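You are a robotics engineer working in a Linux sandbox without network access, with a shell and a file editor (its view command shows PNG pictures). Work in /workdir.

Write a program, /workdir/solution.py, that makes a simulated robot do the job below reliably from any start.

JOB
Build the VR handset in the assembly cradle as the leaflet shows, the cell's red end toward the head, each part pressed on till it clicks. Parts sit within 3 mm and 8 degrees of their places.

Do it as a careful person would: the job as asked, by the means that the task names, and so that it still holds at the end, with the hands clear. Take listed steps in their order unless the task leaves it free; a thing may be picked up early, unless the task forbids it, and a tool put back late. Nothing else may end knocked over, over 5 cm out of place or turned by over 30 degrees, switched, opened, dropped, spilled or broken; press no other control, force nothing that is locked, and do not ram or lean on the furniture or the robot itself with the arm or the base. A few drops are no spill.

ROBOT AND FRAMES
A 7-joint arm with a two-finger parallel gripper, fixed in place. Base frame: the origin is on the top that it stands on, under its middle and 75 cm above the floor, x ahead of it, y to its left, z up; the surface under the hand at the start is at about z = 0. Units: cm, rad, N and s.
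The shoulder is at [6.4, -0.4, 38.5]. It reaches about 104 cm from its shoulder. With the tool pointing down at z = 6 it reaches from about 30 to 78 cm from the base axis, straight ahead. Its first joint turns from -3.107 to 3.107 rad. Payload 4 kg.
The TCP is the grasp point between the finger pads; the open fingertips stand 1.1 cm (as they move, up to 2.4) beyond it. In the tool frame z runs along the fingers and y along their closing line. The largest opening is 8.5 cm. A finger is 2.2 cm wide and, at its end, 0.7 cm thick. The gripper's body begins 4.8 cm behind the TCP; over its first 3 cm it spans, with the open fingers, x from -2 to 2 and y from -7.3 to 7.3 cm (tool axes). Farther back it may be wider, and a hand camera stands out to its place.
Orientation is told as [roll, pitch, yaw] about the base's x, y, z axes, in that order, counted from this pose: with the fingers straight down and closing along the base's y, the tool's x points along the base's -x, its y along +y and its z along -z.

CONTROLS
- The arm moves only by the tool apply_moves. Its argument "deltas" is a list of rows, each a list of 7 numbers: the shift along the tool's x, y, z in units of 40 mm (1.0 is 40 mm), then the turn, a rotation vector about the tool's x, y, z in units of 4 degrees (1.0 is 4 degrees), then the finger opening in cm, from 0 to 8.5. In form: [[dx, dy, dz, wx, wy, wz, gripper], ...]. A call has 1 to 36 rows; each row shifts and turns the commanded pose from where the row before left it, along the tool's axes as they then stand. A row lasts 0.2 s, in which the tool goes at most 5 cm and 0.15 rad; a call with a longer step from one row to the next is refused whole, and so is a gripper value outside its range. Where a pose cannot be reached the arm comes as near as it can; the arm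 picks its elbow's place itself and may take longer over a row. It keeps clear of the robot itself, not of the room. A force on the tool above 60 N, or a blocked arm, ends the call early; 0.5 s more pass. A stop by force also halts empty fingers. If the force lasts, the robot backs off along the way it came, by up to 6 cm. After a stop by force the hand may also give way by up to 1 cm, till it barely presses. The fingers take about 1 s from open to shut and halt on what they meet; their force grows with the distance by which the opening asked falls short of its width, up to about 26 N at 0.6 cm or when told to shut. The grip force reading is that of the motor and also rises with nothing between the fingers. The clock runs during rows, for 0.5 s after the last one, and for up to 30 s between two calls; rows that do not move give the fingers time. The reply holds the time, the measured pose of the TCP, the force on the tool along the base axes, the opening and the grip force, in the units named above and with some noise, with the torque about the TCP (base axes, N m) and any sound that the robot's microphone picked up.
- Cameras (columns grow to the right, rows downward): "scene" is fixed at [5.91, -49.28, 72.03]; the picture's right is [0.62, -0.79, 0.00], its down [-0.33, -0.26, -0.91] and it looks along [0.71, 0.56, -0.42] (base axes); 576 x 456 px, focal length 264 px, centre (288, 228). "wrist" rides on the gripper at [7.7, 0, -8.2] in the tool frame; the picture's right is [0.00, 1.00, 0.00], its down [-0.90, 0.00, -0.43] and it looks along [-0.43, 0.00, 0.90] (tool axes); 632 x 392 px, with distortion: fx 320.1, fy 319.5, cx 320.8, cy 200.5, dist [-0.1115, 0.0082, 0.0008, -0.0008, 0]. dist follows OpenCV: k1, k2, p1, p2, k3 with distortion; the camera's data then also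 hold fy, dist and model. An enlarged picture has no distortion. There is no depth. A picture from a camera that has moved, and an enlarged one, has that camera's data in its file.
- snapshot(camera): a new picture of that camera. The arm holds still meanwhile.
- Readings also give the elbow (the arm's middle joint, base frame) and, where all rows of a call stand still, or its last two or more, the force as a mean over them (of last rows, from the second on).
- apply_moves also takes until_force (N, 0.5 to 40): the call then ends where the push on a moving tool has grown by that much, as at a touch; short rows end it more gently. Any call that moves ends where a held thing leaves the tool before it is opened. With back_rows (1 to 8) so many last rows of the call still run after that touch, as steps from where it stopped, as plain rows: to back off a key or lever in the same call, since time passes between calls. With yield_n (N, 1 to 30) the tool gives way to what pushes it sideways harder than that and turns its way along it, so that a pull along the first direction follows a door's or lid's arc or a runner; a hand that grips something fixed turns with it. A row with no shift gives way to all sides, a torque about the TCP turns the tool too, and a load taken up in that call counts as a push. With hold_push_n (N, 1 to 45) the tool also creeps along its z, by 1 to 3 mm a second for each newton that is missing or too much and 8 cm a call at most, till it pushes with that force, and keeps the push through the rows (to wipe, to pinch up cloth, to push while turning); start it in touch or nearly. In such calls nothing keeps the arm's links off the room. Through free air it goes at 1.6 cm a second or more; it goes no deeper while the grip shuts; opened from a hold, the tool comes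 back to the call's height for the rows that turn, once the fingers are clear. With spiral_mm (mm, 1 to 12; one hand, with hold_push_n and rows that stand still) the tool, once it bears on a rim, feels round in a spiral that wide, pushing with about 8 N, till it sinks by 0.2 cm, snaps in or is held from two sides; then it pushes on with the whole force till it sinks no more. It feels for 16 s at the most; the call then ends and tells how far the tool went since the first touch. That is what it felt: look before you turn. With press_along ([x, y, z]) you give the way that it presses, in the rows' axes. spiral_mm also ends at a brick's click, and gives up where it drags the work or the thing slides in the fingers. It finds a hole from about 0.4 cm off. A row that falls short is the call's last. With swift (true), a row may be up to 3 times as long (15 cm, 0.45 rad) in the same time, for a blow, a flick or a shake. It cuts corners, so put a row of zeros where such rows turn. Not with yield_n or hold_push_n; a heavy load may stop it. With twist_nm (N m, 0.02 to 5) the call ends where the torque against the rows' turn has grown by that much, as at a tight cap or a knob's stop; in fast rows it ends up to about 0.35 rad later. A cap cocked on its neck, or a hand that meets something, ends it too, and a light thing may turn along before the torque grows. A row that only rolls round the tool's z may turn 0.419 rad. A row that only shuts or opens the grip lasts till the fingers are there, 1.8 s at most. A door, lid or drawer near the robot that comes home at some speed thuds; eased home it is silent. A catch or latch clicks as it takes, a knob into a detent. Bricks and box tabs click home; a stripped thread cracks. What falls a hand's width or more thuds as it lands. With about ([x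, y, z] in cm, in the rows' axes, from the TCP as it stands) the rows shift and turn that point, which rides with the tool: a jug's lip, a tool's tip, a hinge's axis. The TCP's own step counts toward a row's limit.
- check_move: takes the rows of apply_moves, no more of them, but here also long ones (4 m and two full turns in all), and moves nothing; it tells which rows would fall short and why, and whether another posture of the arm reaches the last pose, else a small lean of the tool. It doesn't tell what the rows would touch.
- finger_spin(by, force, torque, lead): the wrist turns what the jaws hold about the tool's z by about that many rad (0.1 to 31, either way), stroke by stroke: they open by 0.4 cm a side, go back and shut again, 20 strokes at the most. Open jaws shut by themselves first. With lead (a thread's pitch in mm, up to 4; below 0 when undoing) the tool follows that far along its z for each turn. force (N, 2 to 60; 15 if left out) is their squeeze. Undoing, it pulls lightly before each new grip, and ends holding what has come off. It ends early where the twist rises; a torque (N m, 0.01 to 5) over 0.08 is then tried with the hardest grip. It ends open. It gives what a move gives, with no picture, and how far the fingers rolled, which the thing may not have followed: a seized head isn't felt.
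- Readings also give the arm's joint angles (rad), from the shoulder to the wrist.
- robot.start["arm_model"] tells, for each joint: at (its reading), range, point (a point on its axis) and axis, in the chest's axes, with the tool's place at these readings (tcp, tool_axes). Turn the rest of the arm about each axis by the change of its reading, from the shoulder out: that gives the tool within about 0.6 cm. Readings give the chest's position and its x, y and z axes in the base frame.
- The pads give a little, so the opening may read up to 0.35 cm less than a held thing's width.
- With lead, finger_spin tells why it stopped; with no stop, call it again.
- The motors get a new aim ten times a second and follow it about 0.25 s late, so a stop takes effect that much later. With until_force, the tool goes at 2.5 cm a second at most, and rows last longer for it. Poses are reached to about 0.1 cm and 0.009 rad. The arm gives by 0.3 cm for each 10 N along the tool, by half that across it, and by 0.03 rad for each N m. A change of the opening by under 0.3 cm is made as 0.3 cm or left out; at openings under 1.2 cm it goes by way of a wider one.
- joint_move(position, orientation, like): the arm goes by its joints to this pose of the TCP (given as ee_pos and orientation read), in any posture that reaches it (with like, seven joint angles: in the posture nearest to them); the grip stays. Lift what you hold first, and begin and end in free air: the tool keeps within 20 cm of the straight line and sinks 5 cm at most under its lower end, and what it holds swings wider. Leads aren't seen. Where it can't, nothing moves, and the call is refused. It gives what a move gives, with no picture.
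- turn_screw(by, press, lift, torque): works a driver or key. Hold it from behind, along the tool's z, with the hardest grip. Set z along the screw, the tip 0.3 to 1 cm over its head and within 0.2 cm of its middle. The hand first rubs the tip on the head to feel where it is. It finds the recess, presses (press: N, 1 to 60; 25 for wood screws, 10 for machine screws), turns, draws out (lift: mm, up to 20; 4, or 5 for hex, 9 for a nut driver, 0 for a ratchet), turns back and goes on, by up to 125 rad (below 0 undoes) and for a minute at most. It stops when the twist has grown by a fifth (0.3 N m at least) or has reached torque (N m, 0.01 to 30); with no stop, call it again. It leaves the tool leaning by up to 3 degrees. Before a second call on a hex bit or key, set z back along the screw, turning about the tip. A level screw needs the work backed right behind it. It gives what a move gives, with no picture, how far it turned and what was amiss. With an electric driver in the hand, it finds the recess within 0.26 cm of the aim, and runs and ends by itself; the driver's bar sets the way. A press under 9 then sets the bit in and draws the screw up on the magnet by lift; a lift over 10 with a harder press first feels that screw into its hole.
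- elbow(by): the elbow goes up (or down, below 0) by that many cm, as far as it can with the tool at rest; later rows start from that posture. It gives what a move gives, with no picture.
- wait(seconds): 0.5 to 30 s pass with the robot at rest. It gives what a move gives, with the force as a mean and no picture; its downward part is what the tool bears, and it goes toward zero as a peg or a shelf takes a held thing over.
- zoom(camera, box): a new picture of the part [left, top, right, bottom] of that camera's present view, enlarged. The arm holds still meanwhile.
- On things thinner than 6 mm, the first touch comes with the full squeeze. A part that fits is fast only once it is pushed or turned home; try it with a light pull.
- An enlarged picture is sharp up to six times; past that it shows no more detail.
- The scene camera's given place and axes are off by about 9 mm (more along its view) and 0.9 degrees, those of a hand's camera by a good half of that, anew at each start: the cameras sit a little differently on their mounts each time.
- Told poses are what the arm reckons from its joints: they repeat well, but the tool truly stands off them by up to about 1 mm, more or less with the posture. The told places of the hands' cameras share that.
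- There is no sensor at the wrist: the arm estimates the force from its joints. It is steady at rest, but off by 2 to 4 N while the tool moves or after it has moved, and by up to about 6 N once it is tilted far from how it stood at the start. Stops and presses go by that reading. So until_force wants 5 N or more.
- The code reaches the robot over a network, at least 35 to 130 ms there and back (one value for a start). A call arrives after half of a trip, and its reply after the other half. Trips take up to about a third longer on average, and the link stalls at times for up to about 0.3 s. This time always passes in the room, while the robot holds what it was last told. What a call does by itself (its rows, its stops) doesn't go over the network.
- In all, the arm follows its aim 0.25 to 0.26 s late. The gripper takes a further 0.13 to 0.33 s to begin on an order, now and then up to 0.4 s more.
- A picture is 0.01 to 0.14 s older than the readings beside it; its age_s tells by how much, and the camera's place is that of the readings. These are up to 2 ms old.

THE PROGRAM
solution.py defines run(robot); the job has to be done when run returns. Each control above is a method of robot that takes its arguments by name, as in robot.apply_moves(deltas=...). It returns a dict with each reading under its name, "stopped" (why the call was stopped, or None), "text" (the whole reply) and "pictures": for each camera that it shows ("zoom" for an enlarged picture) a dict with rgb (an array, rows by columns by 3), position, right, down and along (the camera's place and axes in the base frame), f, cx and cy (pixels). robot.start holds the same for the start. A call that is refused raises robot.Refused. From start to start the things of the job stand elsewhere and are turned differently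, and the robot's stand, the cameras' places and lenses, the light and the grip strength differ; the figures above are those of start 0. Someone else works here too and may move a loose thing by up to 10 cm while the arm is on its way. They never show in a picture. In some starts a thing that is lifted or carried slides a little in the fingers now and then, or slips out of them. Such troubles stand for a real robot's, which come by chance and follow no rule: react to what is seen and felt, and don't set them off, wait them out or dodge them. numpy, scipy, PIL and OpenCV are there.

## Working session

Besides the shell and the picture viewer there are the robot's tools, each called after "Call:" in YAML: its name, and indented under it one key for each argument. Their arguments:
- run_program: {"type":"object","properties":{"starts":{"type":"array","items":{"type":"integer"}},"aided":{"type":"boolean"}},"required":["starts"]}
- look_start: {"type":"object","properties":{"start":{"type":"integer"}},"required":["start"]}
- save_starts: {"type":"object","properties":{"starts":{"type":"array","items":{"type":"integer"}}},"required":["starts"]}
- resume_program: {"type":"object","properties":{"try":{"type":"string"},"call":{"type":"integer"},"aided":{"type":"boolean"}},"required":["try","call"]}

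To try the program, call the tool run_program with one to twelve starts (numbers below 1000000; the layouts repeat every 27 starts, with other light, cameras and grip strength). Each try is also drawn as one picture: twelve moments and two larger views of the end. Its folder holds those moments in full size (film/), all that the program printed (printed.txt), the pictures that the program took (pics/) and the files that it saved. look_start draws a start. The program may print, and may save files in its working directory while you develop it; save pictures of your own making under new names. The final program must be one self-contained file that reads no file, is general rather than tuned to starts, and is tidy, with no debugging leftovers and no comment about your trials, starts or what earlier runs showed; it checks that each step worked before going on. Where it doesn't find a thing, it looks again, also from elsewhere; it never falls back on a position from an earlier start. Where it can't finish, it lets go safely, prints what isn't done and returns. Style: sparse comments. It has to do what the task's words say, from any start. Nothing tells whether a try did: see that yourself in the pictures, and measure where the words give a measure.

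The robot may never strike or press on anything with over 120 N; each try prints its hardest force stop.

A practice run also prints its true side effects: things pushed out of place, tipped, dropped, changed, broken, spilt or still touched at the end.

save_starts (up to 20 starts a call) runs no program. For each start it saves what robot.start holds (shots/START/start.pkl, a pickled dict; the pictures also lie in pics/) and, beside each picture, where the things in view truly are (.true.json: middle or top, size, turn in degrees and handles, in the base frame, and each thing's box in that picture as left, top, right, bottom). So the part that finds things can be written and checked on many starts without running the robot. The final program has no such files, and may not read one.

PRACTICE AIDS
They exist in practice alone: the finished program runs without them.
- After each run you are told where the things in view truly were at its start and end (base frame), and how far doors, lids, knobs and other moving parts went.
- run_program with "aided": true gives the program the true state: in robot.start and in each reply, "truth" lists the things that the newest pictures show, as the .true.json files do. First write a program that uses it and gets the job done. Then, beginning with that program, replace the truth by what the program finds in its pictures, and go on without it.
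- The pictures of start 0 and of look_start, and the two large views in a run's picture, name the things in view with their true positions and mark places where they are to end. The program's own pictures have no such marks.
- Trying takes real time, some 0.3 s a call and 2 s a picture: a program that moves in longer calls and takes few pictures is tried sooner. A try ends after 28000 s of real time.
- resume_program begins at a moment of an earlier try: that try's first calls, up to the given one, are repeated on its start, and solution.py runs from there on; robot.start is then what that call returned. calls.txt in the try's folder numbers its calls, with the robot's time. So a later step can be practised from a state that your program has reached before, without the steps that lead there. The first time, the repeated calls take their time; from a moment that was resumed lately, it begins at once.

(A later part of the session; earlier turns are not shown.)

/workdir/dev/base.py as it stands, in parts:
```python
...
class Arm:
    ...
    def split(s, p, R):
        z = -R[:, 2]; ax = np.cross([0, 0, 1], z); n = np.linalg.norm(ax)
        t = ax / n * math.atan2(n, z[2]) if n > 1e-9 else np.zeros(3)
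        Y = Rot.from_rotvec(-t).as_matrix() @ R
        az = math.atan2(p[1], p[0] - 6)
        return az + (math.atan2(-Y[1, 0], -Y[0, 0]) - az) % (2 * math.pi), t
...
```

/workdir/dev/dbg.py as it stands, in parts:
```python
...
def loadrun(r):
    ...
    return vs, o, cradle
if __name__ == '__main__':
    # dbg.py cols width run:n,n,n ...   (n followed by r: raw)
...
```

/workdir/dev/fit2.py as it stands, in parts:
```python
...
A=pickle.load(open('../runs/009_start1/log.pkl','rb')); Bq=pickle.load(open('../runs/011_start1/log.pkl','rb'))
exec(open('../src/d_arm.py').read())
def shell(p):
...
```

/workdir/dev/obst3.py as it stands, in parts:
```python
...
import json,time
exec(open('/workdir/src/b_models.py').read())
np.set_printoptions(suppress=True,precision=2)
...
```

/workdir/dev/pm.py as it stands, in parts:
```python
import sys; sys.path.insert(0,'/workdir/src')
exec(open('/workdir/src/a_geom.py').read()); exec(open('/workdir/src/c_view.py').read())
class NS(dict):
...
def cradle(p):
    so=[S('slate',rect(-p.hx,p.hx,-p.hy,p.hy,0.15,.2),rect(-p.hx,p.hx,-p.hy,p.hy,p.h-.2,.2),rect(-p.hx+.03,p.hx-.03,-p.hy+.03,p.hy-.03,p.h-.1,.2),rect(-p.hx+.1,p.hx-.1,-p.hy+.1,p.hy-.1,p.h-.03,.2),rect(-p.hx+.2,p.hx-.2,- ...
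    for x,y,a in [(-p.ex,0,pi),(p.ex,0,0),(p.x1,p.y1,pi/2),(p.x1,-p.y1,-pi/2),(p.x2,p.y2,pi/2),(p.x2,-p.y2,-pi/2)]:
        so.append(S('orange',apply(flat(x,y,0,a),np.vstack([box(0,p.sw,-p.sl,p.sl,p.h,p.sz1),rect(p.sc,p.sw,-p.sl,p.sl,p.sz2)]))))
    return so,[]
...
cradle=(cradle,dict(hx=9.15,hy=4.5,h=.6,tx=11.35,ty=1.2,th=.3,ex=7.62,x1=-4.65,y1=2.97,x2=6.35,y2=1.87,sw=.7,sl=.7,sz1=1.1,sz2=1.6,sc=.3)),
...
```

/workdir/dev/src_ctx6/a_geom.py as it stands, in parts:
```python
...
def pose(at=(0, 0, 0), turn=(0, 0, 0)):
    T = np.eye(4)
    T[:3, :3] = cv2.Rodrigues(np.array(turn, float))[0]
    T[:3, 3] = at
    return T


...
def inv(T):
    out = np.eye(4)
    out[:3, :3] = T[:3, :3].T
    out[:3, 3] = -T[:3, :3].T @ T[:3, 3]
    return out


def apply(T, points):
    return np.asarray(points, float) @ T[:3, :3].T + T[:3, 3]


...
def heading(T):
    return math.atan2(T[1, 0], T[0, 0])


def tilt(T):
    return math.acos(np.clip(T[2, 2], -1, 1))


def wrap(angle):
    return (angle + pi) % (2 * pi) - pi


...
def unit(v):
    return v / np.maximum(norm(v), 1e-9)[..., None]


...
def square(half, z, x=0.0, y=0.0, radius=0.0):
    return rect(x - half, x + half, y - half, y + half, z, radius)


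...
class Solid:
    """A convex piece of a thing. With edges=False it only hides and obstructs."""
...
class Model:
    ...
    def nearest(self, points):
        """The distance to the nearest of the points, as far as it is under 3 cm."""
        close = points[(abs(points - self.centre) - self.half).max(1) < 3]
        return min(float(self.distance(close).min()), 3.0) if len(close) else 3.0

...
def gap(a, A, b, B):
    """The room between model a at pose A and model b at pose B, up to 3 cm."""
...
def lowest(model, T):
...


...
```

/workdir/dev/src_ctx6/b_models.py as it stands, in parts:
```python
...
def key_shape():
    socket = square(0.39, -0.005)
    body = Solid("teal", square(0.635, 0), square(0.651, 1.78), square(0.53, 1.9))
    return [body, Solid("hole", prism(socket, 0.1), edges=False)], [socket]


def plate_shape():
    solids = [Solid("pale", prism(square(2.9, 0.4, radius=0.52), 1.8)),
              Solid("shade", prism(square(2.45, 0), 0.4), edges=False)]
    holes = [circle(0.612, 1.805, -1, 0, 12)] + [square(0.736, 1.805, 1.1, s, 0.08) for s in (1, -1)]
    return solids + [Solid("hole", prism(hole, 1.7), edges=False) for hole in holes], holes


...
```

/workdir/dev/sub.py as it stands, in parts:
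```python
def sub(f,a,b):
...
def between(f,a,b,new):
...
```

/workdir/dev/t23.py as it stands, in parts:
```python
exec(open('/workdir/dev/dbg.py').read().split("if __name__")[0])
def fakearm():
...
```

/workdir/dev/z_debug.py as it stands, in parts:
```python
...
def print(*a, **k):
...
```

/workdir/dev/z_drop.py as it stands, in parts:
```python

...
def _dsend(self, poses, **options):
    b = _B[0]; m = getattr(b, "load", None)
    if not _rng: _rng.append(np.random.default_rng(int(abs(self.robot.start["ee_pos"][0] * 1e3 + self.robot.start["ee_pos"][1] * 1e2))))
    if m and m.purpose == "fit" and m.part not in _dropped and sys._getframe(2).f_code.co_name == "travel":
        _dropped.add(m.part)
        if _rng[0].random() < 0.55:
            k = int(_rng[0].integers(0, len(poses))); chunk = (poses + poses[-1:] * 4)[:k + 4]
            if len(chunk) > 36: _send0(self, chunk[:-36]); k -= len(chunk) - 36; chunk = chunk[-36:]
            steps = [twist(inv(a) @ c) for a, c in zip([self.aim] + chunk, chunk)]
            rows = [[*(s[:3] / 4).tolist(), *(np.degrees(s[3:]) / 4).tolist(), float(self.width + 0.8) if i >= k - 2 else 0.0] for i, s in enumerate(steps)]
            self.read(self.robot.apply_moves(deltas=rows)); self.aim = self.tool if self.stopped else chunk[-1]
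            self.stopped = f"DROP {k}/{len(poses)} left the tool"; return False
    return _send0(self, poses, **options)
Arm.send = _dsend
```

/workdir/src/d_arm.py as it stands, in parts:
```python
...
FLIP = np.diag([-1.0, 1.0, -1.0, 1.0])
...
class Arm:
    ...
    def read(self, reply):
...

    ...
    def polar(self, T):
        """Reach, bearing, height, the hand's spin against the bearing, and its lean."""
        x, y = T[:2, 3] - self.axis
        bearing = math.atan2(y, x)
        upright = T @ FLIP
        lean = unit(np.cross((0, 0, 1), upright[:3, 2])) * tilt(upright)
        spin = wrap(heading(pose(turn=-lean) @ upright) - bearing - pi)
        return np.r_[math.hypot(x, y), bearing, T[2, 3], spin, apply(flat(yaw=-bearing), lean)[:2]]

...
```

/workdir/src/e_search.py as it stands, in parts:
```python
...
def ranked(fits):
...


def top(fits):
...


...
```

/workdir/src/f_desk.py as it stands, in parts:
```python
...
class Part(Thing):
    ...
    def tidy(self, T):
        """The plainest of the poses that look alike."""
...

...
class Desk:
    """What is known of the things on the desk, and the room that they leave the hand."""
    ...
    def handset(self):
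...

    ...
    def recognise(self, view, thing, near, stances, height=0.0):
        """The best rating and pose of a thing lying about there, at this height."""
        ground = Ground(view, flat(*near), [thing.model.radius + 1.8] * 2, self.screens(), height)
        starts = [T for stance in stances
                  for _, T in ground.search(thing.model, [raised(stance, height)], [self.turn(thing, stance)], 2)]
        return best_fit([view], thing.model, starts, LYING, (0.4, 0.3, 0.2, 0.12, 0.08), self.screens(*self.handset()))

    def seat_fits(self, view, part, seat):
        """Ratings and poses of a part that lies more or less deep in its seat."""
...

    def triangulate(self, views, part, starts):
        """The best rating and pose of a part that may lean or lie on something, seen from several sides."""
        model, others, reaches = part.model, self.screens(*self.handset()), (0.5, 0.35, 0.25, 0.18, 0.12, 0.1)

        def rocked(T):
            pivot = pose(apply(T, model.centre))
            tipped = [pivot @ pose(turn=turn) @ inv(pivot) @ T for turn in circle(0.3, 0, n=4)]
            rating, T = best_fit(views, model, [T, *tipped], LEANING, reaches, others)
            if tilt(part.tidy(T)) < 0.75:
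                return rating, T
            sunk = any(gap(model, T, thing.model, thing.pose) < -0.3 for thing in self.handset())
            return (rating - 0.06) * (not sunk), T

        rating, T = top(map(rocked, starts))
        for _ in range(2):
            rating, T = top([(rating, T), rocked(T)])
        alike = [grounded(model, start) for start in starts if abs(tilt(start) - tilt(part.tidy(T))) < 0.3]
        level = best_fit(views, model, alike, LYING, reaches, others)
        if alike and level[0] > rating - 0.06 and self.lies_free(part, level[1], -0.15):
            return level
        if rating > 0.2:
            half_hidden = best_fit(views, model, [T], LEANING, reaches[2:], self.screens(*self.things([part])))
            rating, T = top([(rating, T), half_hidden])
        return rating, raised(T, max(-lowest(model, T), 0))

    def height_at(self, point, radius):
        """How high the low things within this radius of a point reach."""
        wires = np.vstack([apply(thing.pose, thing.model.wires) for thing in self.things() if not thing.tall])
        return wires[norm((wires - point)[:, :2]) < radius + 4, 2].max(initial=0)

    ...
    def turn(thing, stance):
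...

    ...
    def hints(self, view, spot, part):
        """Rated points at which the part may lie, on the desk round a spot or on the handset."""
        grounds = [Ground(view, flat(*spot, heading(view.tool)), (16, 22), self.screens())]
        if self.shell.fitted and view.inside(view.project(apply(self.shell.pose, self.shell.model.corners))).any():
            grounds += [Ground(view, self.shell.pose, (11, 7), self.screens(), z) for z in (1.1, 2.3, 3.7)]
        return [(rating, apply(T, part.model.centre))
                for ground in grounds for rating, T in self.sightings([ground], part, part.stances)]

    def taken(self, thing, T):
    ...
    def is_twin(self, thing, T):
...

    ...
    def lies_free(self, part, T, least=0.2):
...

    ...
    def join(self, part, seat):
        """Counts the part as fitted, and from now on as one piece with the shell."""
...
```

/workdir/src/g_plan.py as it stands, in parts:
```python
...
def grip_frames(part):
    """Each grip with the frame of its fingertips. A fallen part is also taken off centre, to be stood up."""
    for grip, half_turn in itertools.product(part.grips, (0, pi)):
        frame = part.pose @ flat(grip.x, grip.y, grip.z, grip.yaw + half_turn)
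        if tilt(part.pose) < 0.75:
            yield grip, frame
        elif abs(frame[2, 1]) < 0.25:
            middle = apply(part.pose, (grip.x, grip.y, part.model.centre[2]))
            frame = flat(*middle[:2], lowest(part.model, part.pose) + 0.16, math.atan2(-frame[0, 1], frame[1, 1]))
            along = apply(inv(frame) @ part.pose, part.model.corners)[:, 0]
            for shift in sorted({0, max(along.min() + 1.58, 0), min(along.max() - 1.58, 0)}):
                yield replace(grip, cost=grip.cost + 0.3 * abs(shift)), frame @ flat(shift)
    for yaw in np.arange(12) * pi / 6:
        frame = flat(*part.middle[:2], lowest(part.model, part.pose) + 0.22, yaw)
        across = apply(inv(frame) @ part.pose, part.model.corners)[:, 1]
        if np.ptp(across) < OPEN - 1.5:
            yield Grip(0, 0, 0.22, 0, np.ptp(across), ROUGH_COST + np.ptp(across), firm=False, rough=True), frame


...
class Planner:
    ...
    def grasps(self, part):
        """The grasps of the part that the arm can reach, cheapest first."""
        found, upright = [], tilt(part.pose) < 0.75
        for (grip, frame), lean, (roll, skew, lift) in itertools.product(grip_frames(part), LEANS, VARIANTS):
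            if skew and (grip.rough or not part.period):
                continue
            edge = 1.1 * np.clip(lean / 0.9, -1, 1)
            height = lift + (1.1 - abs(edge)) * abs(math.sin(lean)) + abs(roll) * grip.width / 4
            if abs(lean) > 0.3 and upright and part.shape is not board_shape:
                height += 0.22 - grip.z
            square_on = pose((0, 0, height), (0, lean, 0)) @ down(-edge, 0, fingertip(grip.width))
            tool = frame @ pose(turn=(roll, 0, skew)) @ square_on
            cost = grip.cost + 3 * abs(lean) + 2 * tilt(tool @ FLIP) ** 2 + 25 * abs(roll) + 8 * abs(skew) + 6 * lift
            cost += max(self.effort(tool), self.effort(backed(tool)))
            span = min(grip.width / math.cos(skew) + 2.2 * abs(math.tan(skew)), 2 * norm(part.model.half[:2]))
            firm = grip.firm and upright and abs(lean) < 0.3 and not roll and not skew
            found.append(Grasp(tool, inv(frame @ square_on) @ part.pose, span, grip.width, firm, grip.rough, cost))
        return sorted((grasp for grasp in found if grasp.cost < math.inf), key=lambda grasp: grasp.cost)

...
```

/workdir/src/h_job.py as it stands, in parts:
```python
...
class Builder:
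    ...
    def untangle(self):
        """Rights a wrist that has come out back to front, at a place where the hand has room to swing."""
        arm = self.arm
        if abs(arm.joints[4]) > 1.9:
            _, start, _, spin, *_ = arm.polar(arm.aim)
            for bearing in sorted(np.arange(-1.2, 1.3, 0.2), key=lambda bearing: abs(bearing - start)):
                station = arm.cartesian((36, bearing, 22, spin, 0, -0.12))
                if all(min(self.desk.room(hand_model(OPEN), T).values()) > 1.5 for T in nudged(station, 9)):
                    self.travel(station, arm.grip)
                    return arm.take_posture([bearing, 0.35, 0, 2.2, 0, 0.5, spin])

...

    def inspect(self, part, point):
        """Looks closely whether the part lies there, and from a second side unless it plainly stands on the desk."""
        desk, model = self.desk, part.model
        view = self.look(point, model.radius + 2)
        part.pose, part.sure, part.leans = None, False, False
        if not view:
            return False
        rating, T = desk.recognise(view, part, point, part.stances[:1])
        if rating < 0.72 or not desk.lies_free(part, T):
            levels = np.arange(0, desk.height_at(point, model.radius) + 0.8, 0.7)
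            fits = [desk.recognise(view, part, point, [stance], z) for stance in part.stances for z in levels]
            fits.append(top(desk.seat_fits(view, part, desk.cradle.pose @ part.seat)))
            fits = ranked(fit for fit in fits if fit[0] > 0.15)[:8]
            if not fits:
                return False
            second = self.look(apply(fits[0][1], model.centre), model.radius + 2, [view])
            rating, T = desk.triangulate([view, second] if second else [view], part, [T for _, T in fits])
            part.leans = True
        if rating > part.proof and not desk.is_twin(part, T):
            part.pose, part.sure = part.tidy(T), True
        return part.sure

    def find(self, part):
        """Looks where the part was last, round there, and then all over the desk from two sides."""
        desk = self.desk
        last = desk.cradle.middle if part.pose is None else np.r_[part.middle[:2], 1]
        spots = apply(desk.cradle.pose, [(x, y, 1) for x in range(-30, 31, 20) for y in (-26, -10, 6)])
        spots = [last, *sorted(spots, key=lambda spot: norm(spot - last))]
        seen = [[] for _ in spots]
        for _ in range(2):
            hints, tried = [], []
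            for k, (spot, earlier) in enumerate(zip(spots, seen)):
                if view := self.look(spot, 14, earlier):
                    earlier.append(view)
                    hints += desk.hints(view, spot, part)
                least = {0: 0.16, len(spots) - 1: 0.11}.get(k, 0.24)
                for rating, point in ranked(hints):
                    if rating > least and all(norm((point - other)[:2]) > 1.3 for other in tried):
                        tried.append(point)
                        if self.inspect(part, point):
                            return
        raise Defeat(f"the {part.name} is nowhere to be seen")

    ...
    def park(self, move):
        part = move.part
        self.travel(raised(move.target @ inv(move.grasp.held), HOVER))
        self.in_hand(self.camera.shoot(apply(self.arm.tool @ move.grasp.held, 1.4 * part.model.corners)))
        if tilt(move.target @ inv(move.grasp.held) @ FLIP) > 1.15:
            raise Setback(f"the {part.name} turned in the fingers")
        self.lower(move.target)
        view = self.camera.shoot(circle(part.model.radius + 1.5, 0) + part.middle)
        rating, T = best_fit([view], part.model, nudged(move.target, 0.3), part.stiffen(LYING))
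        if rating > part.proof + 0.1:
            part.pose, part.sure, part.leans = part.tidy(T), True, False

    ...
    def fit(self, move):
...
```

```bash
cd /workdir && cat > /tmp/e.py <<'EOF'
exec(open('/workdir/dev/sub.py').read())
g='src/g_plan.py'; h='src/h_job.py'; f='src/f_desk.py'; d='src/d_arm.py'; b='src/b_models.py'
between(b,'    socket = square(0.39','def plate_shape','''    return [Solid("teal", square(0.635, 0), square(0.651, 1.78), square(0.53, 1.9))], [square(0.39, -0.005)]


''')
sub(f,'''            if tilt(part.tidy(T)) < 0.75:
                return rating, T
            sunk = any(gap(model, T, thing.model, thing.pose) < -0.3 for thing in self.handset())
            return (rating - 0.06) * (not sunk), T
''','''            return (rating - 0.06 * (not upright(T))) * self.plausible(part, T), T
''')
sub(f,'''    def height_at(''','''    def plausible(self, part, T):
        """Whether the part at this pose neither floats nor is sunk into the handset."""
        room = min((gap(part.model, T, thing.model, thing.pose) for thing in self.handset()), default=3)
        may_cover = upright(T) and (part.model.radius > 3 or T[2, 3] > part.seat[2, 3] - 0.3)
        return (room > -0.3 or may_cover) and (room < 0.4 or lowest(part.model, T) < 2.5)

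    def height_at(''')
sub('src/a_geom.py','''def wrap(angle)''','''def upright(T):
    return tilt(T) < 0.75


def wrap(angle)''')
sub(d,'''        upright = T @ FLIP
        lean = unit(np.cross((0, 0, 1), upright[:3, 2])) * tilt(upright)
        spin = wrap(heading(pose(turn=-lean) @ upright) - bearing - pi)
''','''        lean = unit(np.cross(T[:3, 2], (0, 0, 1))) * tilt(T @ FLIP)
        spin = wrap(heading(pose(turn=-lean) @ T @ FLIP) - bearing - pi)
''')
sub(g,'        if tilt(part.pose) < 0.75:\n','        if upright(part.pose):\n')
sub(g,'found, upright = [], tilt(part.pose) < 0.75','found, stands = [], upright(part.pose)')
sub(g,'> 0.3 and upright and part','> 0.3 and stands and part')
sub(g,'grip.firm and upright and','grip.firm and stands and')
sub(h,'''    def inspect(self, part, point):''','''    def inspect(self, part, point, least=0.0):''')
sub(h,'''part.stances[:1])
        if rating < 0.72 or not desk.lies_free(part, T):''','''part.stances)
        if rating < CERTAIN or not upright(T) or not desk.lies_free(part, T):''')
sub(h,'if rating > part.proof and not desk.is_twin','if rating > max(part.proof, least) and not desk.is_twin')
sub(h,'''        for _ in range(2):
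            hints, tried''','''        for proof in (0.66, part.proof):
            hints, tried''')
sub(h,'''                        if self.inspect(part, point):''','''                        if self.inspect(part, point, proof):''')
sub(h,'if rating > part.proof + 0.1:','if rating > CERTAIN:')
sub(h,'''the job

''','''the job

CERTAIN = 0.74


''')
sub(h,'if abs(arm.joints[4]) > 1.9:','if abs(arm.joints[4]) > 1.9 or arm.joints[5] < -0.5:')
EOF
python3 /tmp/e.py; cat > dev/t25.py <<'EOF'
# t25.py run part n1 n2 fitted_count x y : replay inspect on saved views
exec(open('/workdir/dev/dbg.py').read().split("if __name__")[0])
def S(T): return f"{T[:3,3]} z-axis {T[:3,2]}"
def replay(r,k,n1,n2,xy):
    vs,o,C=loadrun(r); desk=Desk(); desk.cradle.pose=C
    for p in desk.parts[:k]: desk.join(p,C@p.seat)
    part=desk.parts[k]; model=part.model; view=vs[n1]; point=np.r_[xy,1]
    a=[desk.recognise(view,part,point,[s]) for s in part.stances]; print(r,n1,'plain',[round(x[0],2) for x in a],end=' ')
    if n2:
        levels = np.arange(0, desk.height_at(point, model.radius) + 0.8, 0.7)
        fits = [desk.recognise(view, part, point, [stance], z) for stance in part.stances for z in levels]
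        fits.append(top(desk.seat_fits(view, part, desk.cradle.pose @ part.seat)))
        fits = ranked(fit for fit in fits if fit[0] > 0.15)[:8]
        rating,T=desk.triangulate([view,vs[n2]],part,[T for _,T in fits]); print(round(rating,2),S(T),end='')
    print()
if __name__=='__main__':
    for a in [('063_81',3,32,33,(36.8,17.6)),('063_81',3,44,45,(36.8,17.6)),('063_81',3,63,64,(29.8,20.7)),('063_81',3,67,68,(50.1,3.6)),('063_81',3,70,71,(50.2,4.6)),('063_81',3,76,77,(52.2,6.6)),('063_83',3,55,56,(29.9,31.9)),('063_83',3,57,0,(29.9,31.9)),('063_83',3,53,54,(27,33.2)),('063_86',3,41,42,(53.5,26.8)),('063_86',3,45,46,(53.5,26.8)),('063_86',3,52,53,(58.1,6.5))]: replay(*a)
EOF
python3 dev/t25.py
```

```text
063_81 32 plain [np.float64(0.0), np.float64(0.0), np.float64(0.0)] 0.52 [37.31 19.15  3.51] z-axis [-0.15 -0.99 -0.01]
063_81 44 plain [np.float64(0.0), np.float64(0.0), np.float64(0.0)] 0.69 [36.73 17.56  0.71] z-axis [-0.02  0.05  1.  ]
063_81 63 plain [np.float64(0.45), np.float64(0.58), np.float64(0.48)] 0.87 [30.67 20.25  1.25] z-axis [-0.91  0.24 -0.34]
063_81 67 plain [np.float64(0.47), np.float64(0.9), np.float64(0.49)] 0.93 [50.15  5.42  0.65] z-axis [ 0. -1.  0.]
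063_81 70 plain [np.float64(0.72), np.float64(0.58), np.float64(0.96)] 0.95 [50.15  4.59  1.88] z-axis [ 0.  0. -1.]
063_81 76 plain [np.float64(0.56), np.float64(0.4), np.float64(0.89)] 0.92 [52.14  6.59  1.91] z-axis [-0.  0. -1.]
063_83 55 plain [np.float64(0.82), np.float64(0.81), np.float64(0.67)] 0.84 [27.01 33.22  0.  ] z-axis [-0. -0.  1.]
063_83 57 plain [np.float64(0.59), np.float64(0.88), np.float64(0.66)] 
063_83 53 plain [np.float64(0.81), np.float64(0.49), np.float64(0.48)] 0.82 [26.97 33.18  0.02] z-axis [-0. -0.  1.]
063_86 41 plain [np.float64(0.54), np.float64(0.47), np.float64(0.78)] 0.7 [53.47 26.79  1.9 ] z-axis [-0.  0. -1.]
063_86 45 plain [np.float64(0.63), np.float64(0.32), np.float64(0.91)] 0.81 [53.48 26.73  1.9 ] z-axis [ 0.  0. -1.]
063_86 52 plain [np.float64(0.42), np.float64(0.31), np.float64(0.89)] 0.85 [58.12  6.52  1.92] z-axis [ 0.  0. -1.]
```

```bash
cd /workdir && cat > /tmp/e.py <<'EOF'
exec(open('/workdir/dev/sub.py').read())
f='src/f_desk.py'
sub(f,'''        may_cover = upright(T) and (part.model.radius > 3 or T[2, 3] > part.seat[2, 3] - 0.3)
        return (room > -0.3 or may_cover) and (room < 0.4 or lowest(part.model, T) < 2.5)
''','''        column = apply(T, part.model.centre) + np.outer(np.arange(0, 3, 0.1), (0, 0, 1))
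        sunk = room < -0.3 or any(thing.model.nearest(apply(inv(thing.pose), column)) < -0.05 for thing in self.handset())
        may_cover = upright(T) and (part.model.radius > 3 or T[2, 3] > part.seat[2, 3] - 0.3)
        return (may_cover or not sunk) and (room < 0.4 or lowest(part.model, T) < 2.5)
''')
sub(f,'''[self.turn(thing, stance)], 2)]
''','''[self.turn(thing, stance)], 2)
                  if not self.is_twin(thing, T)]
''')
EOF
python3 /tmp/e.py
python3 - <<'EOF'
exec(open('/workdir/dev/t25.py').read().split("if __name__=='__main__'")[0])
for a in [('063_81',3,44,45,(36.8,17.6)),('063_81',3,56,57,(36.8,17.6)),('063_86',4,86,87,(46.5,17.4))]: replay(*a)
EOF
sed -i 's/if _rng\[0\].random() < 0.55:/if _rng[0].random() < (0.8 if "key" in m.part.name else 0.5):/' dev/z_drop.py; dev/build.sh src/*.py dev/z_debug.py dev/z_drop.py
```

```text
063_81 44 plain [np.float64(0.0), np.float64(0.0), np.float64(0.0)] 0.45 [37.34 19.15  3.57] z-axis [-0.14 -0.99 -0.01]
063_81 56 plain [np.float64(0.0), np.float64(0.0), np.float64(0.0)] 0.52 [37.35 19.14  3.57] z-axis [-0.15 -0.99 -0.01]
063_86 86 plain [np.float64(0.19), np.float64(0.0), np.float64(0.06)] 0.9 [46.52 17.44  2.59] z-axis [-0.02  0.01  1.  ]
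```

Call:
run_program:
  starts: [90,92,93,94,96,97,98,99]

```text
start 90: the program ran to its end; ended at 824 s after 302 calls; force stops 0; side effects: none; picture: runs/064_start90/film.png
truly, at the start (base frame, cm): lower shell middle [65.0, 18.2, 1.0], turned 35.0 degrees; circuit board middle [36.9, 31.2, 0.7], turned 83.0 degrees; square key middle [34.6, 36.8, 1.0], turned -8.0 degrees; face plate middle [39.7, 6.1, 0.9], turned -8.0 degrees; thumb cap middle [45.0, 31.8, 0.8], turned 170.0 degrees; battery cell middle [44.7, 23.6, 1.3], turned -3.0 degrees; battery cover middle [60.5, 2.0, 0.8], turned -145.0 degrees; leaflet middle [62.0, 40.8, 14.2], turned 0.0 degrees; parts rest middle [21.5, 16.5, 0.8], turned 0.0 degrees
truly, at the end (base frame, cm): lower shell middle [45.1, 23.4, 1.6], turned 0.0 degrees; circuit board middle [40.5, 23.4, 2.5], turned 1.0 degrees; stick module middle [39.5, 23.4, 3.2], turned 1.0 degrees; square key middle [41.5, 24.4, 3.4], turned -90.0 degrees; square key middle [47.5, 22.8, 2.0], turned 101.0 degrees; face plate middle [39.7, 6.1, 0.9], turned -8.0 degrees; thumb cap middle [45.0, 31.8, 0.8], turned 170.0 degrees; battery cell middle [51.0, 10.8, 0.7], turned 0.0 degrees; battery cover middle [60.5, 2.0, 0.8], turned -145.0 degrees; leaflet middle [62.0, 40.8, 14.2], turned 0.0 degrees; parts rest middle [21.5, 16.5, 0.8], turned 0.0 degrees; blue binder middle [86.5, 23.5, 9.2], turned 0.0 degrees; green binder middle [90.9, 23.5, 9.2], turned 0.0 degrees
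truly, parts that move: right black folder cover flap turns from 0 (shut) to 180 (open) degrees: -0 at the start, -0 to -0 on the way, -0 at the end; printer lid turns from 0 (shut) to 105 (open) degrees: -0 at the start, -0 to -0 on the way, -0 at the end
lower shell: DROP 0/9 left the tool
stick module: DROP 29/37 left the tool
first key: DROP 3/13 left the tool
second key: too little room beside the second key
second key: DROP 7/13 left the tool
second key: no way to take the second key
second key: no way to take the second key
second key: no way to take the second key
second key: no way to take the second key
second key: the fingers met something on the way to the second key
second key: too little room beside the second key
second key: the second key is not where it was
second key: no way to take the second key
second key: no way to take the second key
second key: no way to take the second key
second key: no way to take the second key
second key: no way to take the second key
second key: no way to take the second key
second key: no way to take the second key
second key: no way to take the second key
second key: no way to take the second key
second key: no way to take the second key
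Stopped, as the second key would not go in. Not fitted: second key, face pl
cpu 445

start 92: the program ran to its end; ended at 1084 s after 633 calls; force stops 0; side effects: none; picture: runs/064_start92/film.png
truly, at the start (base frame, cm): lower shell middle [35.9, -39.1, 1.0], turned 10.0 degrees; circuit board middle [35.1, 6.9, 0.7], turned -157.0 degrees; stick module middle [53.8, -15.1, 1.2], turned -151.0 degrees; square key middle [40.8, 3.3, 1.0], turned -54.0 degrees; square key middle [45.9, -8.3, 1.0], turned 162.0 degrees; face plate middle [30.0, -14.4, 1.0], turned 56.0 degrees; thumb cap middle [20.9, -18.4, 0.8], turned 126.0 degrees; battery cell middle [31.9, -24.5, 0.7], turned 43.0 degrees; battery cover middle [56.5, -30.6, 0.8], turned -143.0 degrees
truly, at the end (base frame, cm): lower shell middle [41.5, -15.3, 1.6], turned -45.0 degrees; face plate middle [38.3, -12.0, 2.8], turned -45.0 degrees; thumb cap middle [38.6, -29.5, 0.9], turned 132.0 degrees; battery cell middle [31.9, -24.5, 0.7], turned 43.0 degrees; battery cover middle [56.5, -30.6, 0.8], turned -143.0 degrees; leaflet middle [63.9, -11.9, 14.2], turned -44.0 degrees; blue binder middle [70.7, -44.5, 9.2], turned -45.0 degrees; green binder middle [73.8, -47.7, 9.2], turned -45.0 degrees; orange binder middle [76.9, -50.8, 9.2], turned -45.0 degrees
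circuit board: DROP 3/9 left the tool
stick module: DROP 7/16 left the tool
stick module: the fingers did not close on the stick module as they should
first key: DROP 2/17 left the tool
second key: DROP 3/7 left the tool
face plate: DROP 6/19 left the tool
thumb cap: DROP 7/8 left the tool
Stopped, as the thumb cap would not go in. Not fitted: thumb cap, cell, bat
cpu 267

start 93: the program ran to its end; ended at 592 s after 340 calls; force stops 0; side effects: none; picture: runs/064_start93/film.png
truly, at the start (base frame, cm): lower shell middle [69.3, 15.0, 1.0], turned 124.0 degrees; circuit board middle [44.0, 28.4, 1.3], turned -172.0 degrees; stick module middle [22.2, 28.8, 1.2], turned 162.0 degrees; square key middle [43.7, 33.8, 1.0], turned 106.0 degrees; square key middle [28.7, 29.0, 1.0], turned -178.0 degrees; face plate middle [54.9, 15.8, 0.9], turned -146.0 degrees; thumb cap middle [75.4, 28.2, 0.8], turned -69.0 degrees; battery cell middle [36.1, 22.5, 1.1], turned -94.0 degrees; battery cover middle [59.2, 30.5, 0.8], turned 153.0 degrees; leaflet middle [62.4, 46.5, 14.2], turned -1.0 degrees; parts rest middle [21.5, 21.5, 0.8], turned 0.0 degrees
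truly, at the end (base frame, cm): lower shell middle [45.1, 28.6, 1.6], turned 0.0 degrees; circuit board middle [40.5, 28.6, 2.5], turned 0.0 degrees; stick module middle [39.5, 28.5, 3.2], turned -90.0 degrees; square key middle [41.6, 27.6, 3.4], turned -90.0 degrees; square key middle [41.6, 29.6, 3.4], turned -180.0 degrees; face plate middle [40.5, 28.6, 2.8], turned 0.0 degrees; thumb cap middle [39.5, 28.5, 4.6], turned -70.0 degrees; battery cover middle [48.1, 28.5, 2.7], turned 0.0 degrees; leaflet middle [62.4, 46.5, 14.2], turned -1.0 degrees; parts rest middle [21.5, 21.5, 0.8], turned 0.0 degrees; blue binder middle [86.5, 28.5, 9.2], turned 0.0 degrees
lower shell: DROP 7/20 left the tool
stick module: DROP 7/11 left the tool
stick module: the arm fell short of a pose
stick module: the arm fell short of a pose
first key: DROP 5/16 left the tool
battery cover: DROP 18/24 left the tool
The handset is built.
cpu 106

start 94: the program ran to its end; ended at 700 s after 384 calls; force stops 0; side effects: none; picture: runs/064_start94/film.png
truly, at the start (base frame, cm): lower shell middle [62.9, 25.1, 1.0], turned -35.0 degrees; circuit board middle [27.9, 13.9, 0.7], turned -27.0 degrees; stick module middle [29.0, 32.9, 1.2], turned 65.0 degrees; square key middle [30.4, 21.6, 1.0], turned -102.0 degrees; square key middle [37.2, 19.8, 1.0], turned 66.0 degrees; face plate middle [13.6, 37.1, 0.9], turned 132.0 degrees; thumb cap middle [56.8, 12.8, 0.8], turned 53.0 degrees; battery cell middle [36.2, 13.9, 0.7], turned 173.0 degrees; battery cover middle [48.3, 22.7, 0.8], turned -144.0 degrees; leaflet middle [48.7, 44.2, 14.2], turned 0.0 degrees; parts rest middle [16.5, 21.5, 0.8], turned 0.0 degrees
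truly, at the end (base frame, cm): lower shell middle [40.1, 28.5, 1.6], turned 0.0 degrees; circuit board middle [35.4, 28.4, 2.5], turned 0.0 degrees; stick module middle [34.4, 28.4, 3.2], turned 90.0 degrees; square key middle [36.5, 29.5, 3.4], turned 0.0 degrees; square key middle [36.5, 27.5, 3.4], turned 90.0 degrees; face plate middle [35.4, 28.4, 2.8], turned 0.0 degrees; thumb cap middle [34.4, 28.4, 4.6], turned -79.0 degrees; battery cover middle [43.0, 28.5, 2.7], turned 0.0 degrees; leaflet middle [48.7, 44.2, 14.2], turned 0.0 degrees; parts rest middle [16.5, 21.5, 0.8], turned 0.0 degrees; blue binder middle [81.5, 28.5, 9.2], turned 0.0 degrees
lower shell: DROP 4/10 left the tool
stick module: the stick module is not where it was
stick module: DROP 3/28 left the tool
first key: DROP 10/14 left the tool
face plate: DROP 12/25 left the tool
thumb cap: DROP 6/9 left the tool
The handset is built.
cpu 131

start 96: the program ran to its end; ended at 3447 s after 1310 calls; force stops 0; side effects: none; picture: runs/064_start96/film.png
truly, at the start (base frame, cm): lower shell middle [71.1, 0.9, 1.0], turned 88.0 degrees; circuit board middle [34.7, 16.1, 1.2], turned 145.0 degrees; square key middle [37.4, 2.8, 1.0], turned 24.0 degrees; face plate middle [30.7, 25.6, 0.9], turned 124.0 degrees; thumb cap middle [55.6, 25.1, 0.8], turned -140.0 degrees; battery cell middle [43.3, 4.6, 0.7], turned -63.0 degrees; battery cover middle [71.6, 19.1, 0.8], turned 155.0 degrees; leaflet middle [62.0, 35.8, 14.2], turned 0.0 degrees; blue binder middle [86.5, 18.5, 9.2], turned 0.0 degrees; green binder middle [90.9, 18.5, 9.2], turned 0.0 degrees; parts rest middle [21.5, 11.5, 0.8], turned 0.0 degrees
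truly, at the end (base frame, cm): lower shell middle [45.2, 18.4, 1.6], turned 0.0 degrees; circuit board middle [40.5, 18.4, 2.5], turned 0.0 degrees; stick module middle [39.5, 18.4, 3.2], turned -180.0 degrees; square key middle [51.3, 6.3, 1.0], turned 180.0 degrees; square key middle [41.6, 19.4, 3.4], turned 1.0 degrees; face plate middle [30.7, 25.6, 0.9], turned 124.0 degrees; thumb cap middle [55.6, 25.1, 0.8], turned -140.0 degrees; battery cell middle [43.1, 4.5, 0.7], turned -63.0 degrees; battery cover middle [71.6, 19.1, 0.8], turned 155.0 degrees; leaflet middle [62.0, 35.8, 14.2], turned 0.0 degrees; parts rest middle [21.5, 11.5, 0.8], turned 0.0 degrees; blue binder middle [86.5, 18.5, 9.2], turned 0.0 degrees; green binder middle [90.9, 18.5, 9.2], turned 0.0 degrees
truly, parts that move: printer lid turns from 0 (shut) to 105 (open) degrees: -0 at the start, -0 to -0 on the way, -0 at the end
lower shell: the circuit board is not where it was
lower shell: DROP 11/15 left the tool
lower shell: no way to take the lower shell
lower shell: the lower shell sits askew in the fingers
circuit board: the circuit board is not where it was
circuit board: DROP 1/5 left the tool
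stick module: DROP 4/5 left the tool
stick module: the stick module sits askew in the fingers
first key: DROP 0/10 left the tool
first key: the shell has shifted in the cradle
first key: the shell has shifted in the cradle
lower shell: the lower shell sits askew in the fingers
second key: DROP 15/18 left the tool
second key: the second key sits askew in the fingers
second key: the shell has shifted in the cradle
second key: the shell has shifted in the cradle
second key: the shell has shifted in the cradle
lower shell: no way to take the lower shell
second key: the shell has shifted in the cradle
second key: the second key sits askew in the fingers
second key: the shell has shifted in the cradle
lower shell: no way to take the lower shell
lower shell: no way to take the lower shell
second key: the second key sits askew in the fingers
second key: the second key sits askew in the fingers
second key: the shell has shifted in the cradle
second key: the shell has shifted in the cradle
second key: the shell has shifted in the cradle
second key: the second key sits askew in the fingers
second key: the shell has shifted in the cradle
Stopped, as the lower shell would not go in. Not fitted: lower shell, secon
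cpu 1603

start 97: the program ran to its end; ended at 679 s after 372 calls; force stops 0; side effects: none; picture: runs/064_start97/film.png
truly, at the start (base frame, cm): lower shell middle [67.2, 19.9, 1.0], turned -148.0 degrees; circuit board middle [33.3, 28.7, 1.1], turned 63.0 degrees; stick module middle [37.5, 38.2, 1.2], turned -27.0 degrees; square key middle [37.7, 20.1, 1.0], turned 16.0 degrees; square key middle [13.6, 30.3, 1.0], turned 63.0 degrees; face plate middle [33.6, 4.3, 0.9], turned 98.0 degrees; thumb cap middle [27.0, 31.9, 0.8], turned 96.0 degrees; battery cell middle [44.7, 17.1, 0.7], turned -105.0 degrees; battery cover middle [67.4, 33.3, 0.8], turned -14.0 degrees; leaflet middle [62.3, 46.4, 14.2], turned 0.0 degrees; blue binder middle [86.5, 28.5, 9.2], turned 0.0 degrees
truly, at the end (base frame, cm): lower shell middle [45.2, 28.5, 1.6], turned 0.0 degrees; circuit board middle [40.6, 28.5, 2.5], turned 0.0 degrees; stick module middle [39.6, 28.5, 3.2], turned 90.0 degrees; square key middle [41.7, 29.5, 3.4], turned 90.0 degrees; square key middle [41.7, 27.5, 3.4], turned -91.0 degrees; face plate middle [40.6, 28.5, 2.8], turned 0.0 degrees; thumb cap middle [39.6, 28.5, 4.6], turned 97.0 degrees; battery cover middle [48.1, 28.5, 2.7], turned 0.0 degrees; leaflet middle [62.3, 46.4, 14.2], turned 0.0 degrees; parts rest middle [21.5, 21.5, 0.8], turned 0.0 degrees; blue binder middle [86.5, 28.5, 9.2], turned 0.0 degrees
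lower shell: DROP 9/23 left the tool
circuit board: DROP 8/11 left the tool
stick module: DROP 1/6 left the tool
stick module: the stick module is not where it was
first key: DROP 10/11 left the tool
second key: DROP 8/12 left the tool
second key: the arm fell short of a pose
second key: the arm fell short of a pose
face plate: DROP 10/16 left the tool
cell: the cell is not where it was
cell: DROP 0/15 left the tool
The handset is built.
cpu 135

start 98: the program ran to its end; ended at 489 s after 290 calls; force stops 0; side effects: none; picture: runs/064_start98/film.png
truly, at the start (base frame, cm): lower shell middle [67.9, 4.6, 1.0], turned 173.0 degrees; circuit board middle [27.4, 22.7, 0.7], turned -155.0 degrees; stick module middle [38.2, 16.6, 1.2], turned -24.0 degrees; square key middle [21.1, 35.4, 1.0], turned 119.0 degrees; square key middle [14.9, 23.0, 1.0], turned -76.0 degrees; face plate middle [53.2, 11.1, 0.9], turned -108.0 degrees; thumb cap middle [47.0, 16.4, 0.8], turned 179.0 degrees; battery cell middle [39.6, -2.9, 0.7], turned -42.0 degrees; battery cover middle [66.9, 15.9, 0.8], turned 28.0 degrees; leaflet middle [57.4, 41.2, 14.2], turned -1.0 degrees; ballpoint pen middle [23.6, 69.1, 6.4], turned -180.0 degrees; parts rest middle [21.5, 16.5, 0.8], turned 0.0 degrees; ballpoint pen middle [23.7, 71.5, 6.4], turned 180.0 degrees; pen pot middle [24.5, 70.0, 4.9], turned 180.0 degrees
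truly, at the end (base frame, cm): lower shell middle [45.2, 23.5, 1.6], turned 0.0 degrees; circuit board middle [40.6, 23.5, 2.5], turned 0.0 degrees; stick module middle [39.6, 23.5, 3.2], turned -90.0 degrees; square key middle [41.7, 22.5, 3.4], turned 90.0 degrees; square key middle [41.7, 24.5, 3.4], turned -1.0 degrees; face plate middle [40.6, 23.5, 2.8], turned 0.0 degrees; thumb cap middle [39.6, 23.5, 4.6], turned 87.0 degrees; battery cover middle [48.1, 23.5, 2.7], turned 0.0 degrees; leaflet middle [57.4, 41.2, 14.2], turned -1.0 degrees; parts rest middle [21.5, 16.5, 0.8], turned 0.0 degrees; blue binder middle [86.5, 23.5, 9.2], turned 0.0 degrees
lower shell: DROP 25/28 left the tool
first key: DROP 0/9 left the tool
second key: DROP 8/13 left the tool
The handset is built.
cpu 75

start 99: the program ran to its end; ended at 843 s after 458 calls; force stops 0; side effects: none; picture: runs/064_start99/film.png
truly, at the start (base frame, cm): lower shell middle [43.5, -24.2, 1.0], turned -105.0 degrees; circuit board middle [41.5, 6.1, 1.0], turned 92.0 degrees; stick module middle [33.7, 5.3, 1.2], turned -158.0 degrees; square key middle [23.4, 16.8, 1.0], turned -108.0 degrees; square key middle [47.7, 13.1, 1.0], turned -7.0 degrees; face plate middle [28.5, -7.3, 0.9], turned -119.0 degrees; thumb cap middle [57.1, -31.4, 0.8], turned 178.0 degrees; battery cell middle [28.8, 15.8, 0.7], turned 14.0 degrees; battery cover middle [68.7, -28.9, 0.8], turned 57.0 degrees; leaflet middle [69.2, -3.2, 14.2], turned -44.0 degrees; blue binder middle [74.2, -33.9, 9.2], turned -45.0 degrees; green binder middle [77.4, -37.1, 9.2], turned -45.0 degrees; orange binder middle [80.5, -40.2, 9.2], turned -45.0 degrees; red binder middle [83.6,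 -43.3, 9.2], turned -45.0 degrees; slotted sorter middle [82.0, -41.7, 2.5], turned -45.0 degrees; purple binder middle [86.7, -46.4, 9.2], turned -45.0 degrees
truly, at the end (base frame, cm): lower shell middle [45.0, -4.6, 1.6], turned -45.0 degrees; circuit board middle [41.7, -1.4, 2.5], turned -45.0 degrees; stick module middle [41.0, -0.7, 3.2], turned -45.0 degrees; square key middle [41.8, -2.8, 3.4], turned -135.0 degrees; square key middle [43.2, -1.4, 3.4], turned -45.0 degrees; face plate middle [41.7, -1.4, 2.8], turned -45.0 degrees; thumb cap middle [41.0, -0.7, 4.6], turned 134.0 degrees; battery cover middle [47.1, -6.7, 2.7], turned -45.0 degrees; leaflet middle [69.2, -3.2, 14.2], turned -44.0 degrees; parts rest middle [23.3, 7.1, 0.8], turned -45.0 degrees; blue binder middle [74.2, -33.9, 9.2], turned -45.0 degrees
circuit board: DROP 18/32 left the tool
stick module: DROP 3/10 left the tool
first key: DROP 0/7 left the tool
second key: DROP 3/12 left the tool
face plate: DROP 3/14 left the tool
thumb cap: DROP 7/12 left the tool
thumb cap: the thumb cap is not where it was
thumb cap: the fingers did not close on the thumb cap as they should
thumb cap: the thumb cap is not where it was
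thumb cap: the fingers did not close on the thumb cap as they should
thumb cap: the thumb cap is not where it was
thumb cap: the thumb cap turned in the fingers
cell: the cell is not where it was
cell: DROP 6/12 left the tool
The handset is built.
cpu 175
```

```bash
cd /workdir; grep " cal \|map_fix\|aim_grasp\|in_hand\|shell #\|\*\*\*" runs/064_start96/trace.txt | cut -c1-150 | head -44
```

```text
  31 cal [45.31 18.36 -0.  ] y0.1 t0.0 [-0.72 -0.11 -0.69 -0.58 -0.01  0.81] 1.0058
  31 map_fixtures #10 leaflet 0.22 [10.05 52.79 -0.  ] y-0.8 t0.0
  31 map_fixtures #10 leaflet 0.29 [ 1.73 52.9   0.  ] y-0.8 t0.0
  31 map_fixtures #10 leaflet 0.15 [37.26 19.89 -0.  ] y-4.0 t0.1
  31 map_fixtures #10 leaflet 0.21 [35.54 20.01  0.  ] y-1.0 t0.0
  31 map_fixtures #10 leaflet 0.68 [62.29 35.83 -0.01] y0.0 t0.5
  31 map_fixtures #10 leaflet 0.68 [62.29 35.83 -0.01] y0.0 t0.5
  31 map_fixtures #10 leaflet 0.68 [62.29 35.83 -0.01] y0.0 t0.5
  31 map_fixtures #10 leaflet 0.44 [54.39 35.84 -0.03] y0.1 t0.4
  31 map_fixtures #10 leaflet 0.68 [62.29 35.83 -0.01] y0.0 t0.5
  31 map_fixtures #10 leaflet 0.68 [62.29 35.83 -0.01] y0.0 t0.5
  31 map_fixtures #10 leaflet 0.49 [64.82 35.85 -0.03] y0.0 t0.4
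  31 map_fixtures #10 leaflet 0.50 [66.02 35.86 -0.03] y0.0 t0.4
  31 map_fixtures #10 leaflet 0.13 [41.48 19.94  0.  ] y3.1 t0.0
  31 map_fixtures #10 leaflet 0.12 [42.72 19.94 -0.  ] y4.7 t0.0
  31 map_fixtures #10 leaflet 0.68 [62.29 35.83 -0.01] y0.0 t0.5
  31 map_fixtures #10 leaflet 0.45 [55.13 35.84 -0.03] y0.1 t0.4
  31 map_fixtures #10 leaflet 0.68 [62.29 35.83 -0.01] y0.0 t0.5
  31 map_fixtures #10 leaflet 0.68 [62.29 35.83 -0.01] y0.0 t0.5
  31 map_fixtures #10 binders 0.03 [ 5.52 57.57  0.  ] y-0.8 t0.0
  31 map_fixtures #10 binders 0.02 [25.66 24.95 -0.  ] y1.1 t0.0
  31 map_fixtures #10 binders 0.02 [44.06 33.94 -0.  ] y-3.9 t0.0
  31 map_fixtures #10 binders 0.03 [11.5  54.16 -0.  ] y-3.0 t0.0
  31 map_fixtures #10 binders 0.02 [44.06 33.94 -0.  ] y-3.9 t0.0
  31 map_fixtures #10 binders 0.12 [43.63 51.54  0.  ] y-14.5 t0.0
  31 map_fixtures #10 binders 0.02 [22.98 23.99 -0.  ] y-7.5 t0.0
  31 map_fixtures #10 binders 0.02 [27.42 23.83  0.  ] y-9.6 t0.0
  31 map_fixtures #10 binders 0.68 [86.53 18.25 -0.03] y0.0 t0.0
  31 map_fixtures #10 binders 0.68 [86.53 18.25 -0.02] y0.0 t0.0
  31 map_fixtures #10 binders 0.68 [86.53 18.25 -0.03] y0.0 t0.0
  31 map_fixtures #10 binders 0.68 [86.53 18.25 -0.03] y0.0 t0.0
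  31 map_fixtures #10 binders 0.02 [27.44 24.62 -0.  ] y-10.0 t0.0
  31 map_fixtures #10 binders 0.02 [26.32 24.76 -0.  ] y-8.3 t0.0
  31 map_fixtures #10 binders 0.05 [38.   53.66  0.  ] y3.4 t0.0
  31 map_fixtures #10 binders 0.03 [37.96 50.71  0.  ] y-1.3 t0.0
  31 map_fixtures #10 binders 0.68 [86.53 18.25 -0.03] y0.0 t0.0
  31 map_fixtures #10 binders 0.68 [86.53 18.25 -0.03] y0.0 t0.0
  31 map_fixtures #10 stand 0.59 [25.27 44.66  0.  ] y0.1 t0.1
  31 map_fixtures #10 stand 0.22 [ 0.11 50.79 -0.  ] y1.5 t0.0
  31 map_fixtures #10 stand 0.59 [25.27 44.66  0.  ] y-0.0 t0.1
  31 map_fixtures #10 stand 0.59 [25.26 44.67  0.  ] y-0.2 t0.1
  31 map_fixtures #10 stand 0.29 [49.35 38.72  0.  ] y1.4 t0.0
  31 map_fixtures #10 stand 0.17 [47.55 34.02 -0.  ] y0.9 t0.0
  31 map_fixtures #10 stand 0.59 [25.27 44.66  0.  ] y0.1 t0.1
```

```bash
cd /workdir && grep "MOVE\|triangulate\|in_hand\|park #\|\*\*\*" runs/064_start92/trace.txt | awk '/thumb cap: DROP/{f=1} f' | cut -c1-130 | head -22; for s in 93 97; do echo; grep -v "sight\|recog\|seat_fits" runs/064_start$s/trace.txt | grep -B5 -A2 "fell short" | cut -c1-150; done
```

```text
  494 *** thumb cap: DROP 7/8 left the tool
  505 triangulate #64 thumb cap 0.96 [ 36.   -12.61   4.22] y12.0 t66.2
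  505 MOVE thumb cap park cost 16.8 open 3.3 blockers [] held [ 0.9   0.   -2.39 -0.   -1.77 -0.  ]
  524 in_hand #66 thumb cap 0.65 slip [ 0.01  0.07  0.01  0.01 -2.71 -0.  ]
  524 in_hand #66 thumb cap 0.74 slip [ 0.07 -0.01 -0.14  0.   -0.02 -0.  ]
  531 park #67 thumb cap 0.58 [ 38.09 -29.96   0.9 ] y44.4 t90.0 d [-0.    0.01 -0.01 -0.   -0.    0.  ]
  542 triangulate #70 thumb cap 0.95 [ 38.15 -29.89   1.08] y-52.1 t97.6
  542 MOVE thumb cap park cost 12.6 open 3.3 blockers [] held [ 0.77  0.   -1.5   0.   -1.7   0.  ]
  557 in_hand #72 thumb cap 0.62 slip [ 0.01  0.05 -0.   -0.   -0.05 -0.  ]
  557 in_hand #72 thumb cap 0.98 slip [ 0.  -0.   0.   0.   0.1  0. ]
  563 park #73 thumb cap 0.66 [ 37.97 -29.99   0.9 ] y41.3 t90.0 d [-0.   -0.06 -0.11  0.   -0.01  0.  ]
  573 triangulate #76 thumb cap 0.93 [ 37.98 -29.97   1.07] y166.2 t97.5
  573 MOVE thumb cap park cost 12.6 open 3.3 blockers [] held [ 0.77  0.   -1.5  -0.   -1.7  -0.  ]
  588 in_hand #78 thumb cap 0.66 slip [ 0.01  0.05  0.    0.   -0.04 -0.  ]
  588 in_hand #78 thumb cap 0.99 slip [ 0.01 -0.01  0.   -0.01  0.08  0.  ]
  594 park #79 thumb cap 0.64 [ 38.06 -30.01   0.9 ] y42.1 t90.0 d [-0.    0.02 -0.06 -0.   -0.    0.  ]
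  604 triangulate #82 thumb cap 0.95 [ 38.07 -29.99   1.08] y-70.6 t97.7
  604 MOVE thumb cap park cost 12.6 open 3.3 blockers [] held [ 0.77  0.   -1.5  -0.   -1.7   0.  ]
  618 in_hand #84 thumb cap 0.66 slip [-0.    0.06 -0.    0.   -0.01 -0.  ]
  618 in_hand #84 thumb cap 0.90 slip [-0.01 -0.01 -0.    0.01  0.06  0.  ]
  624 park #85 thumb cap 0.61 [ 38.04 -29.94   0.9 ] y49.6 t90.0 d [-0.   -0.04 -0.03 -0.   -0.   -0.  ]
  634 triangulate #88 thumb cap 0.93 [ 38.01 -29.91   1.07] y147.6 t97.4

  284 pick at [40.71  0.32  6.37 -1.59  0.62 -0.01] j [-0.18  0.99 -0.12  1.86 -0.74  0.71 -0.49]
  284 aim_grasp #54 stick module 0.90 [43.15 17.66  0.81] y-153.8 t90.0 d [-0.01  0.03 -0.04 -0.2  -0.02 -0.06]
  287 pick feel left 0.05 z2.76 F[0.7, 1.2, -0.6] w3.08 g0.1 CLICK
  289 set_grip z2.76 F[0.7, 1.3, -0.4] w1.6 g26.7 CLICK   
  299 go z5.56 F[0.8, 1.8, 0.5] w1.6 g27.1 CLICK   OUTOFREACH
  299 *** stick module: the arm fell short of a pose
  299 set_grip z5.56 F[0.8, 1.8, 0.5] w1.6 g26.6 CLICK   
  301 go z5.39 F[0.5, 1.1, 0.0] w1.6 g26.6 CLICK   OUTOFREACH
  303 let_go feel left 0.10 z3.09 F[2.2, 1.1, 1.4] w1.6 g26.1 CLICK
  304 set_grip z3.09 F[2.1, 1.1, 1.5] w2.58 g0.0 CLICK   
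  305 let_go z4.06 F[2.3, 0.9, -0.7] w2.58 g0.0 CLICK   OUTOFREACH
  308 *** stick module: the arm fell short of a pose
  313 look at [42.25  0.4  30.71 -0.4   0.   -0.  ] j [ 0.09  0.41 -0.42  1.72  0.19  1.05 -0.58]
  317 look at [37.83  0.46 10.57 -0.46  0.    0.  ] j [ 0.3   0.71 -0.21  2.09  0.38  0.39 -0.82]

  437 pick at [38.21  0.94  6.3  -2.63  0.3  -0.54] j [ 0.32  1.05 -0.32  2.49 -2.79  0.76  0.72]
  437 aim_grasp #57 second key 0.94 [29.2  35.85  0.65] y84.9 t90.3 d [-0.02  0.03 -0.09 -0.02  0.28 -0.  ]
  441 pick feel left 0.05 z2.80 F[-1.2, -0.1, -1.7] w2.7 g0.0 CLICK
  442 set_grip z2.80 F[-1.2, -0.2, -1.6] w1.29 g36.4 CLICK   
  450 go z5.75 F[-4.1, -1.5, -1.5] w1.29 g36.5 CLICK   OUTOFREACH
  450 *** second key: the arm fell short of a pose
  451 set_grip z5.74 F[-4.1, -1.6, -1.5] w1.29 g36.5 CLICK   
  452 go z5.77 F[-3.3, -1.8, -2.1] w1.29 g36.5 CLICK   OUTOFREACH
  455 let_go feel left 0.08 z2.53 F[-2.0, -1.1, -1.0] w1.29 g37.1 CLICK
  456 set_grip z2.58 F[-2.4, 0.1, 1.1] w2.32 g0.1 CLICK   
  457 let_go z3.08 F[-2.0, 0.0, -2.1] w2.32 g0.1 CLICK   OUTOFREACH
  460 *** second key: the arm fell short of a pose
  464 look at [39.48  0.27 30.68  0.25  0.   -0.  ] j [ 0.73  0.34  0.62  1.84 -0.23  1.03  0.5 ]
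  468 look at [35.14  0.24 10.27  0.28  0.    0.  ] j [ 0.44  0.68  0.28  2.19 -0.56  0.34  0.83]
```

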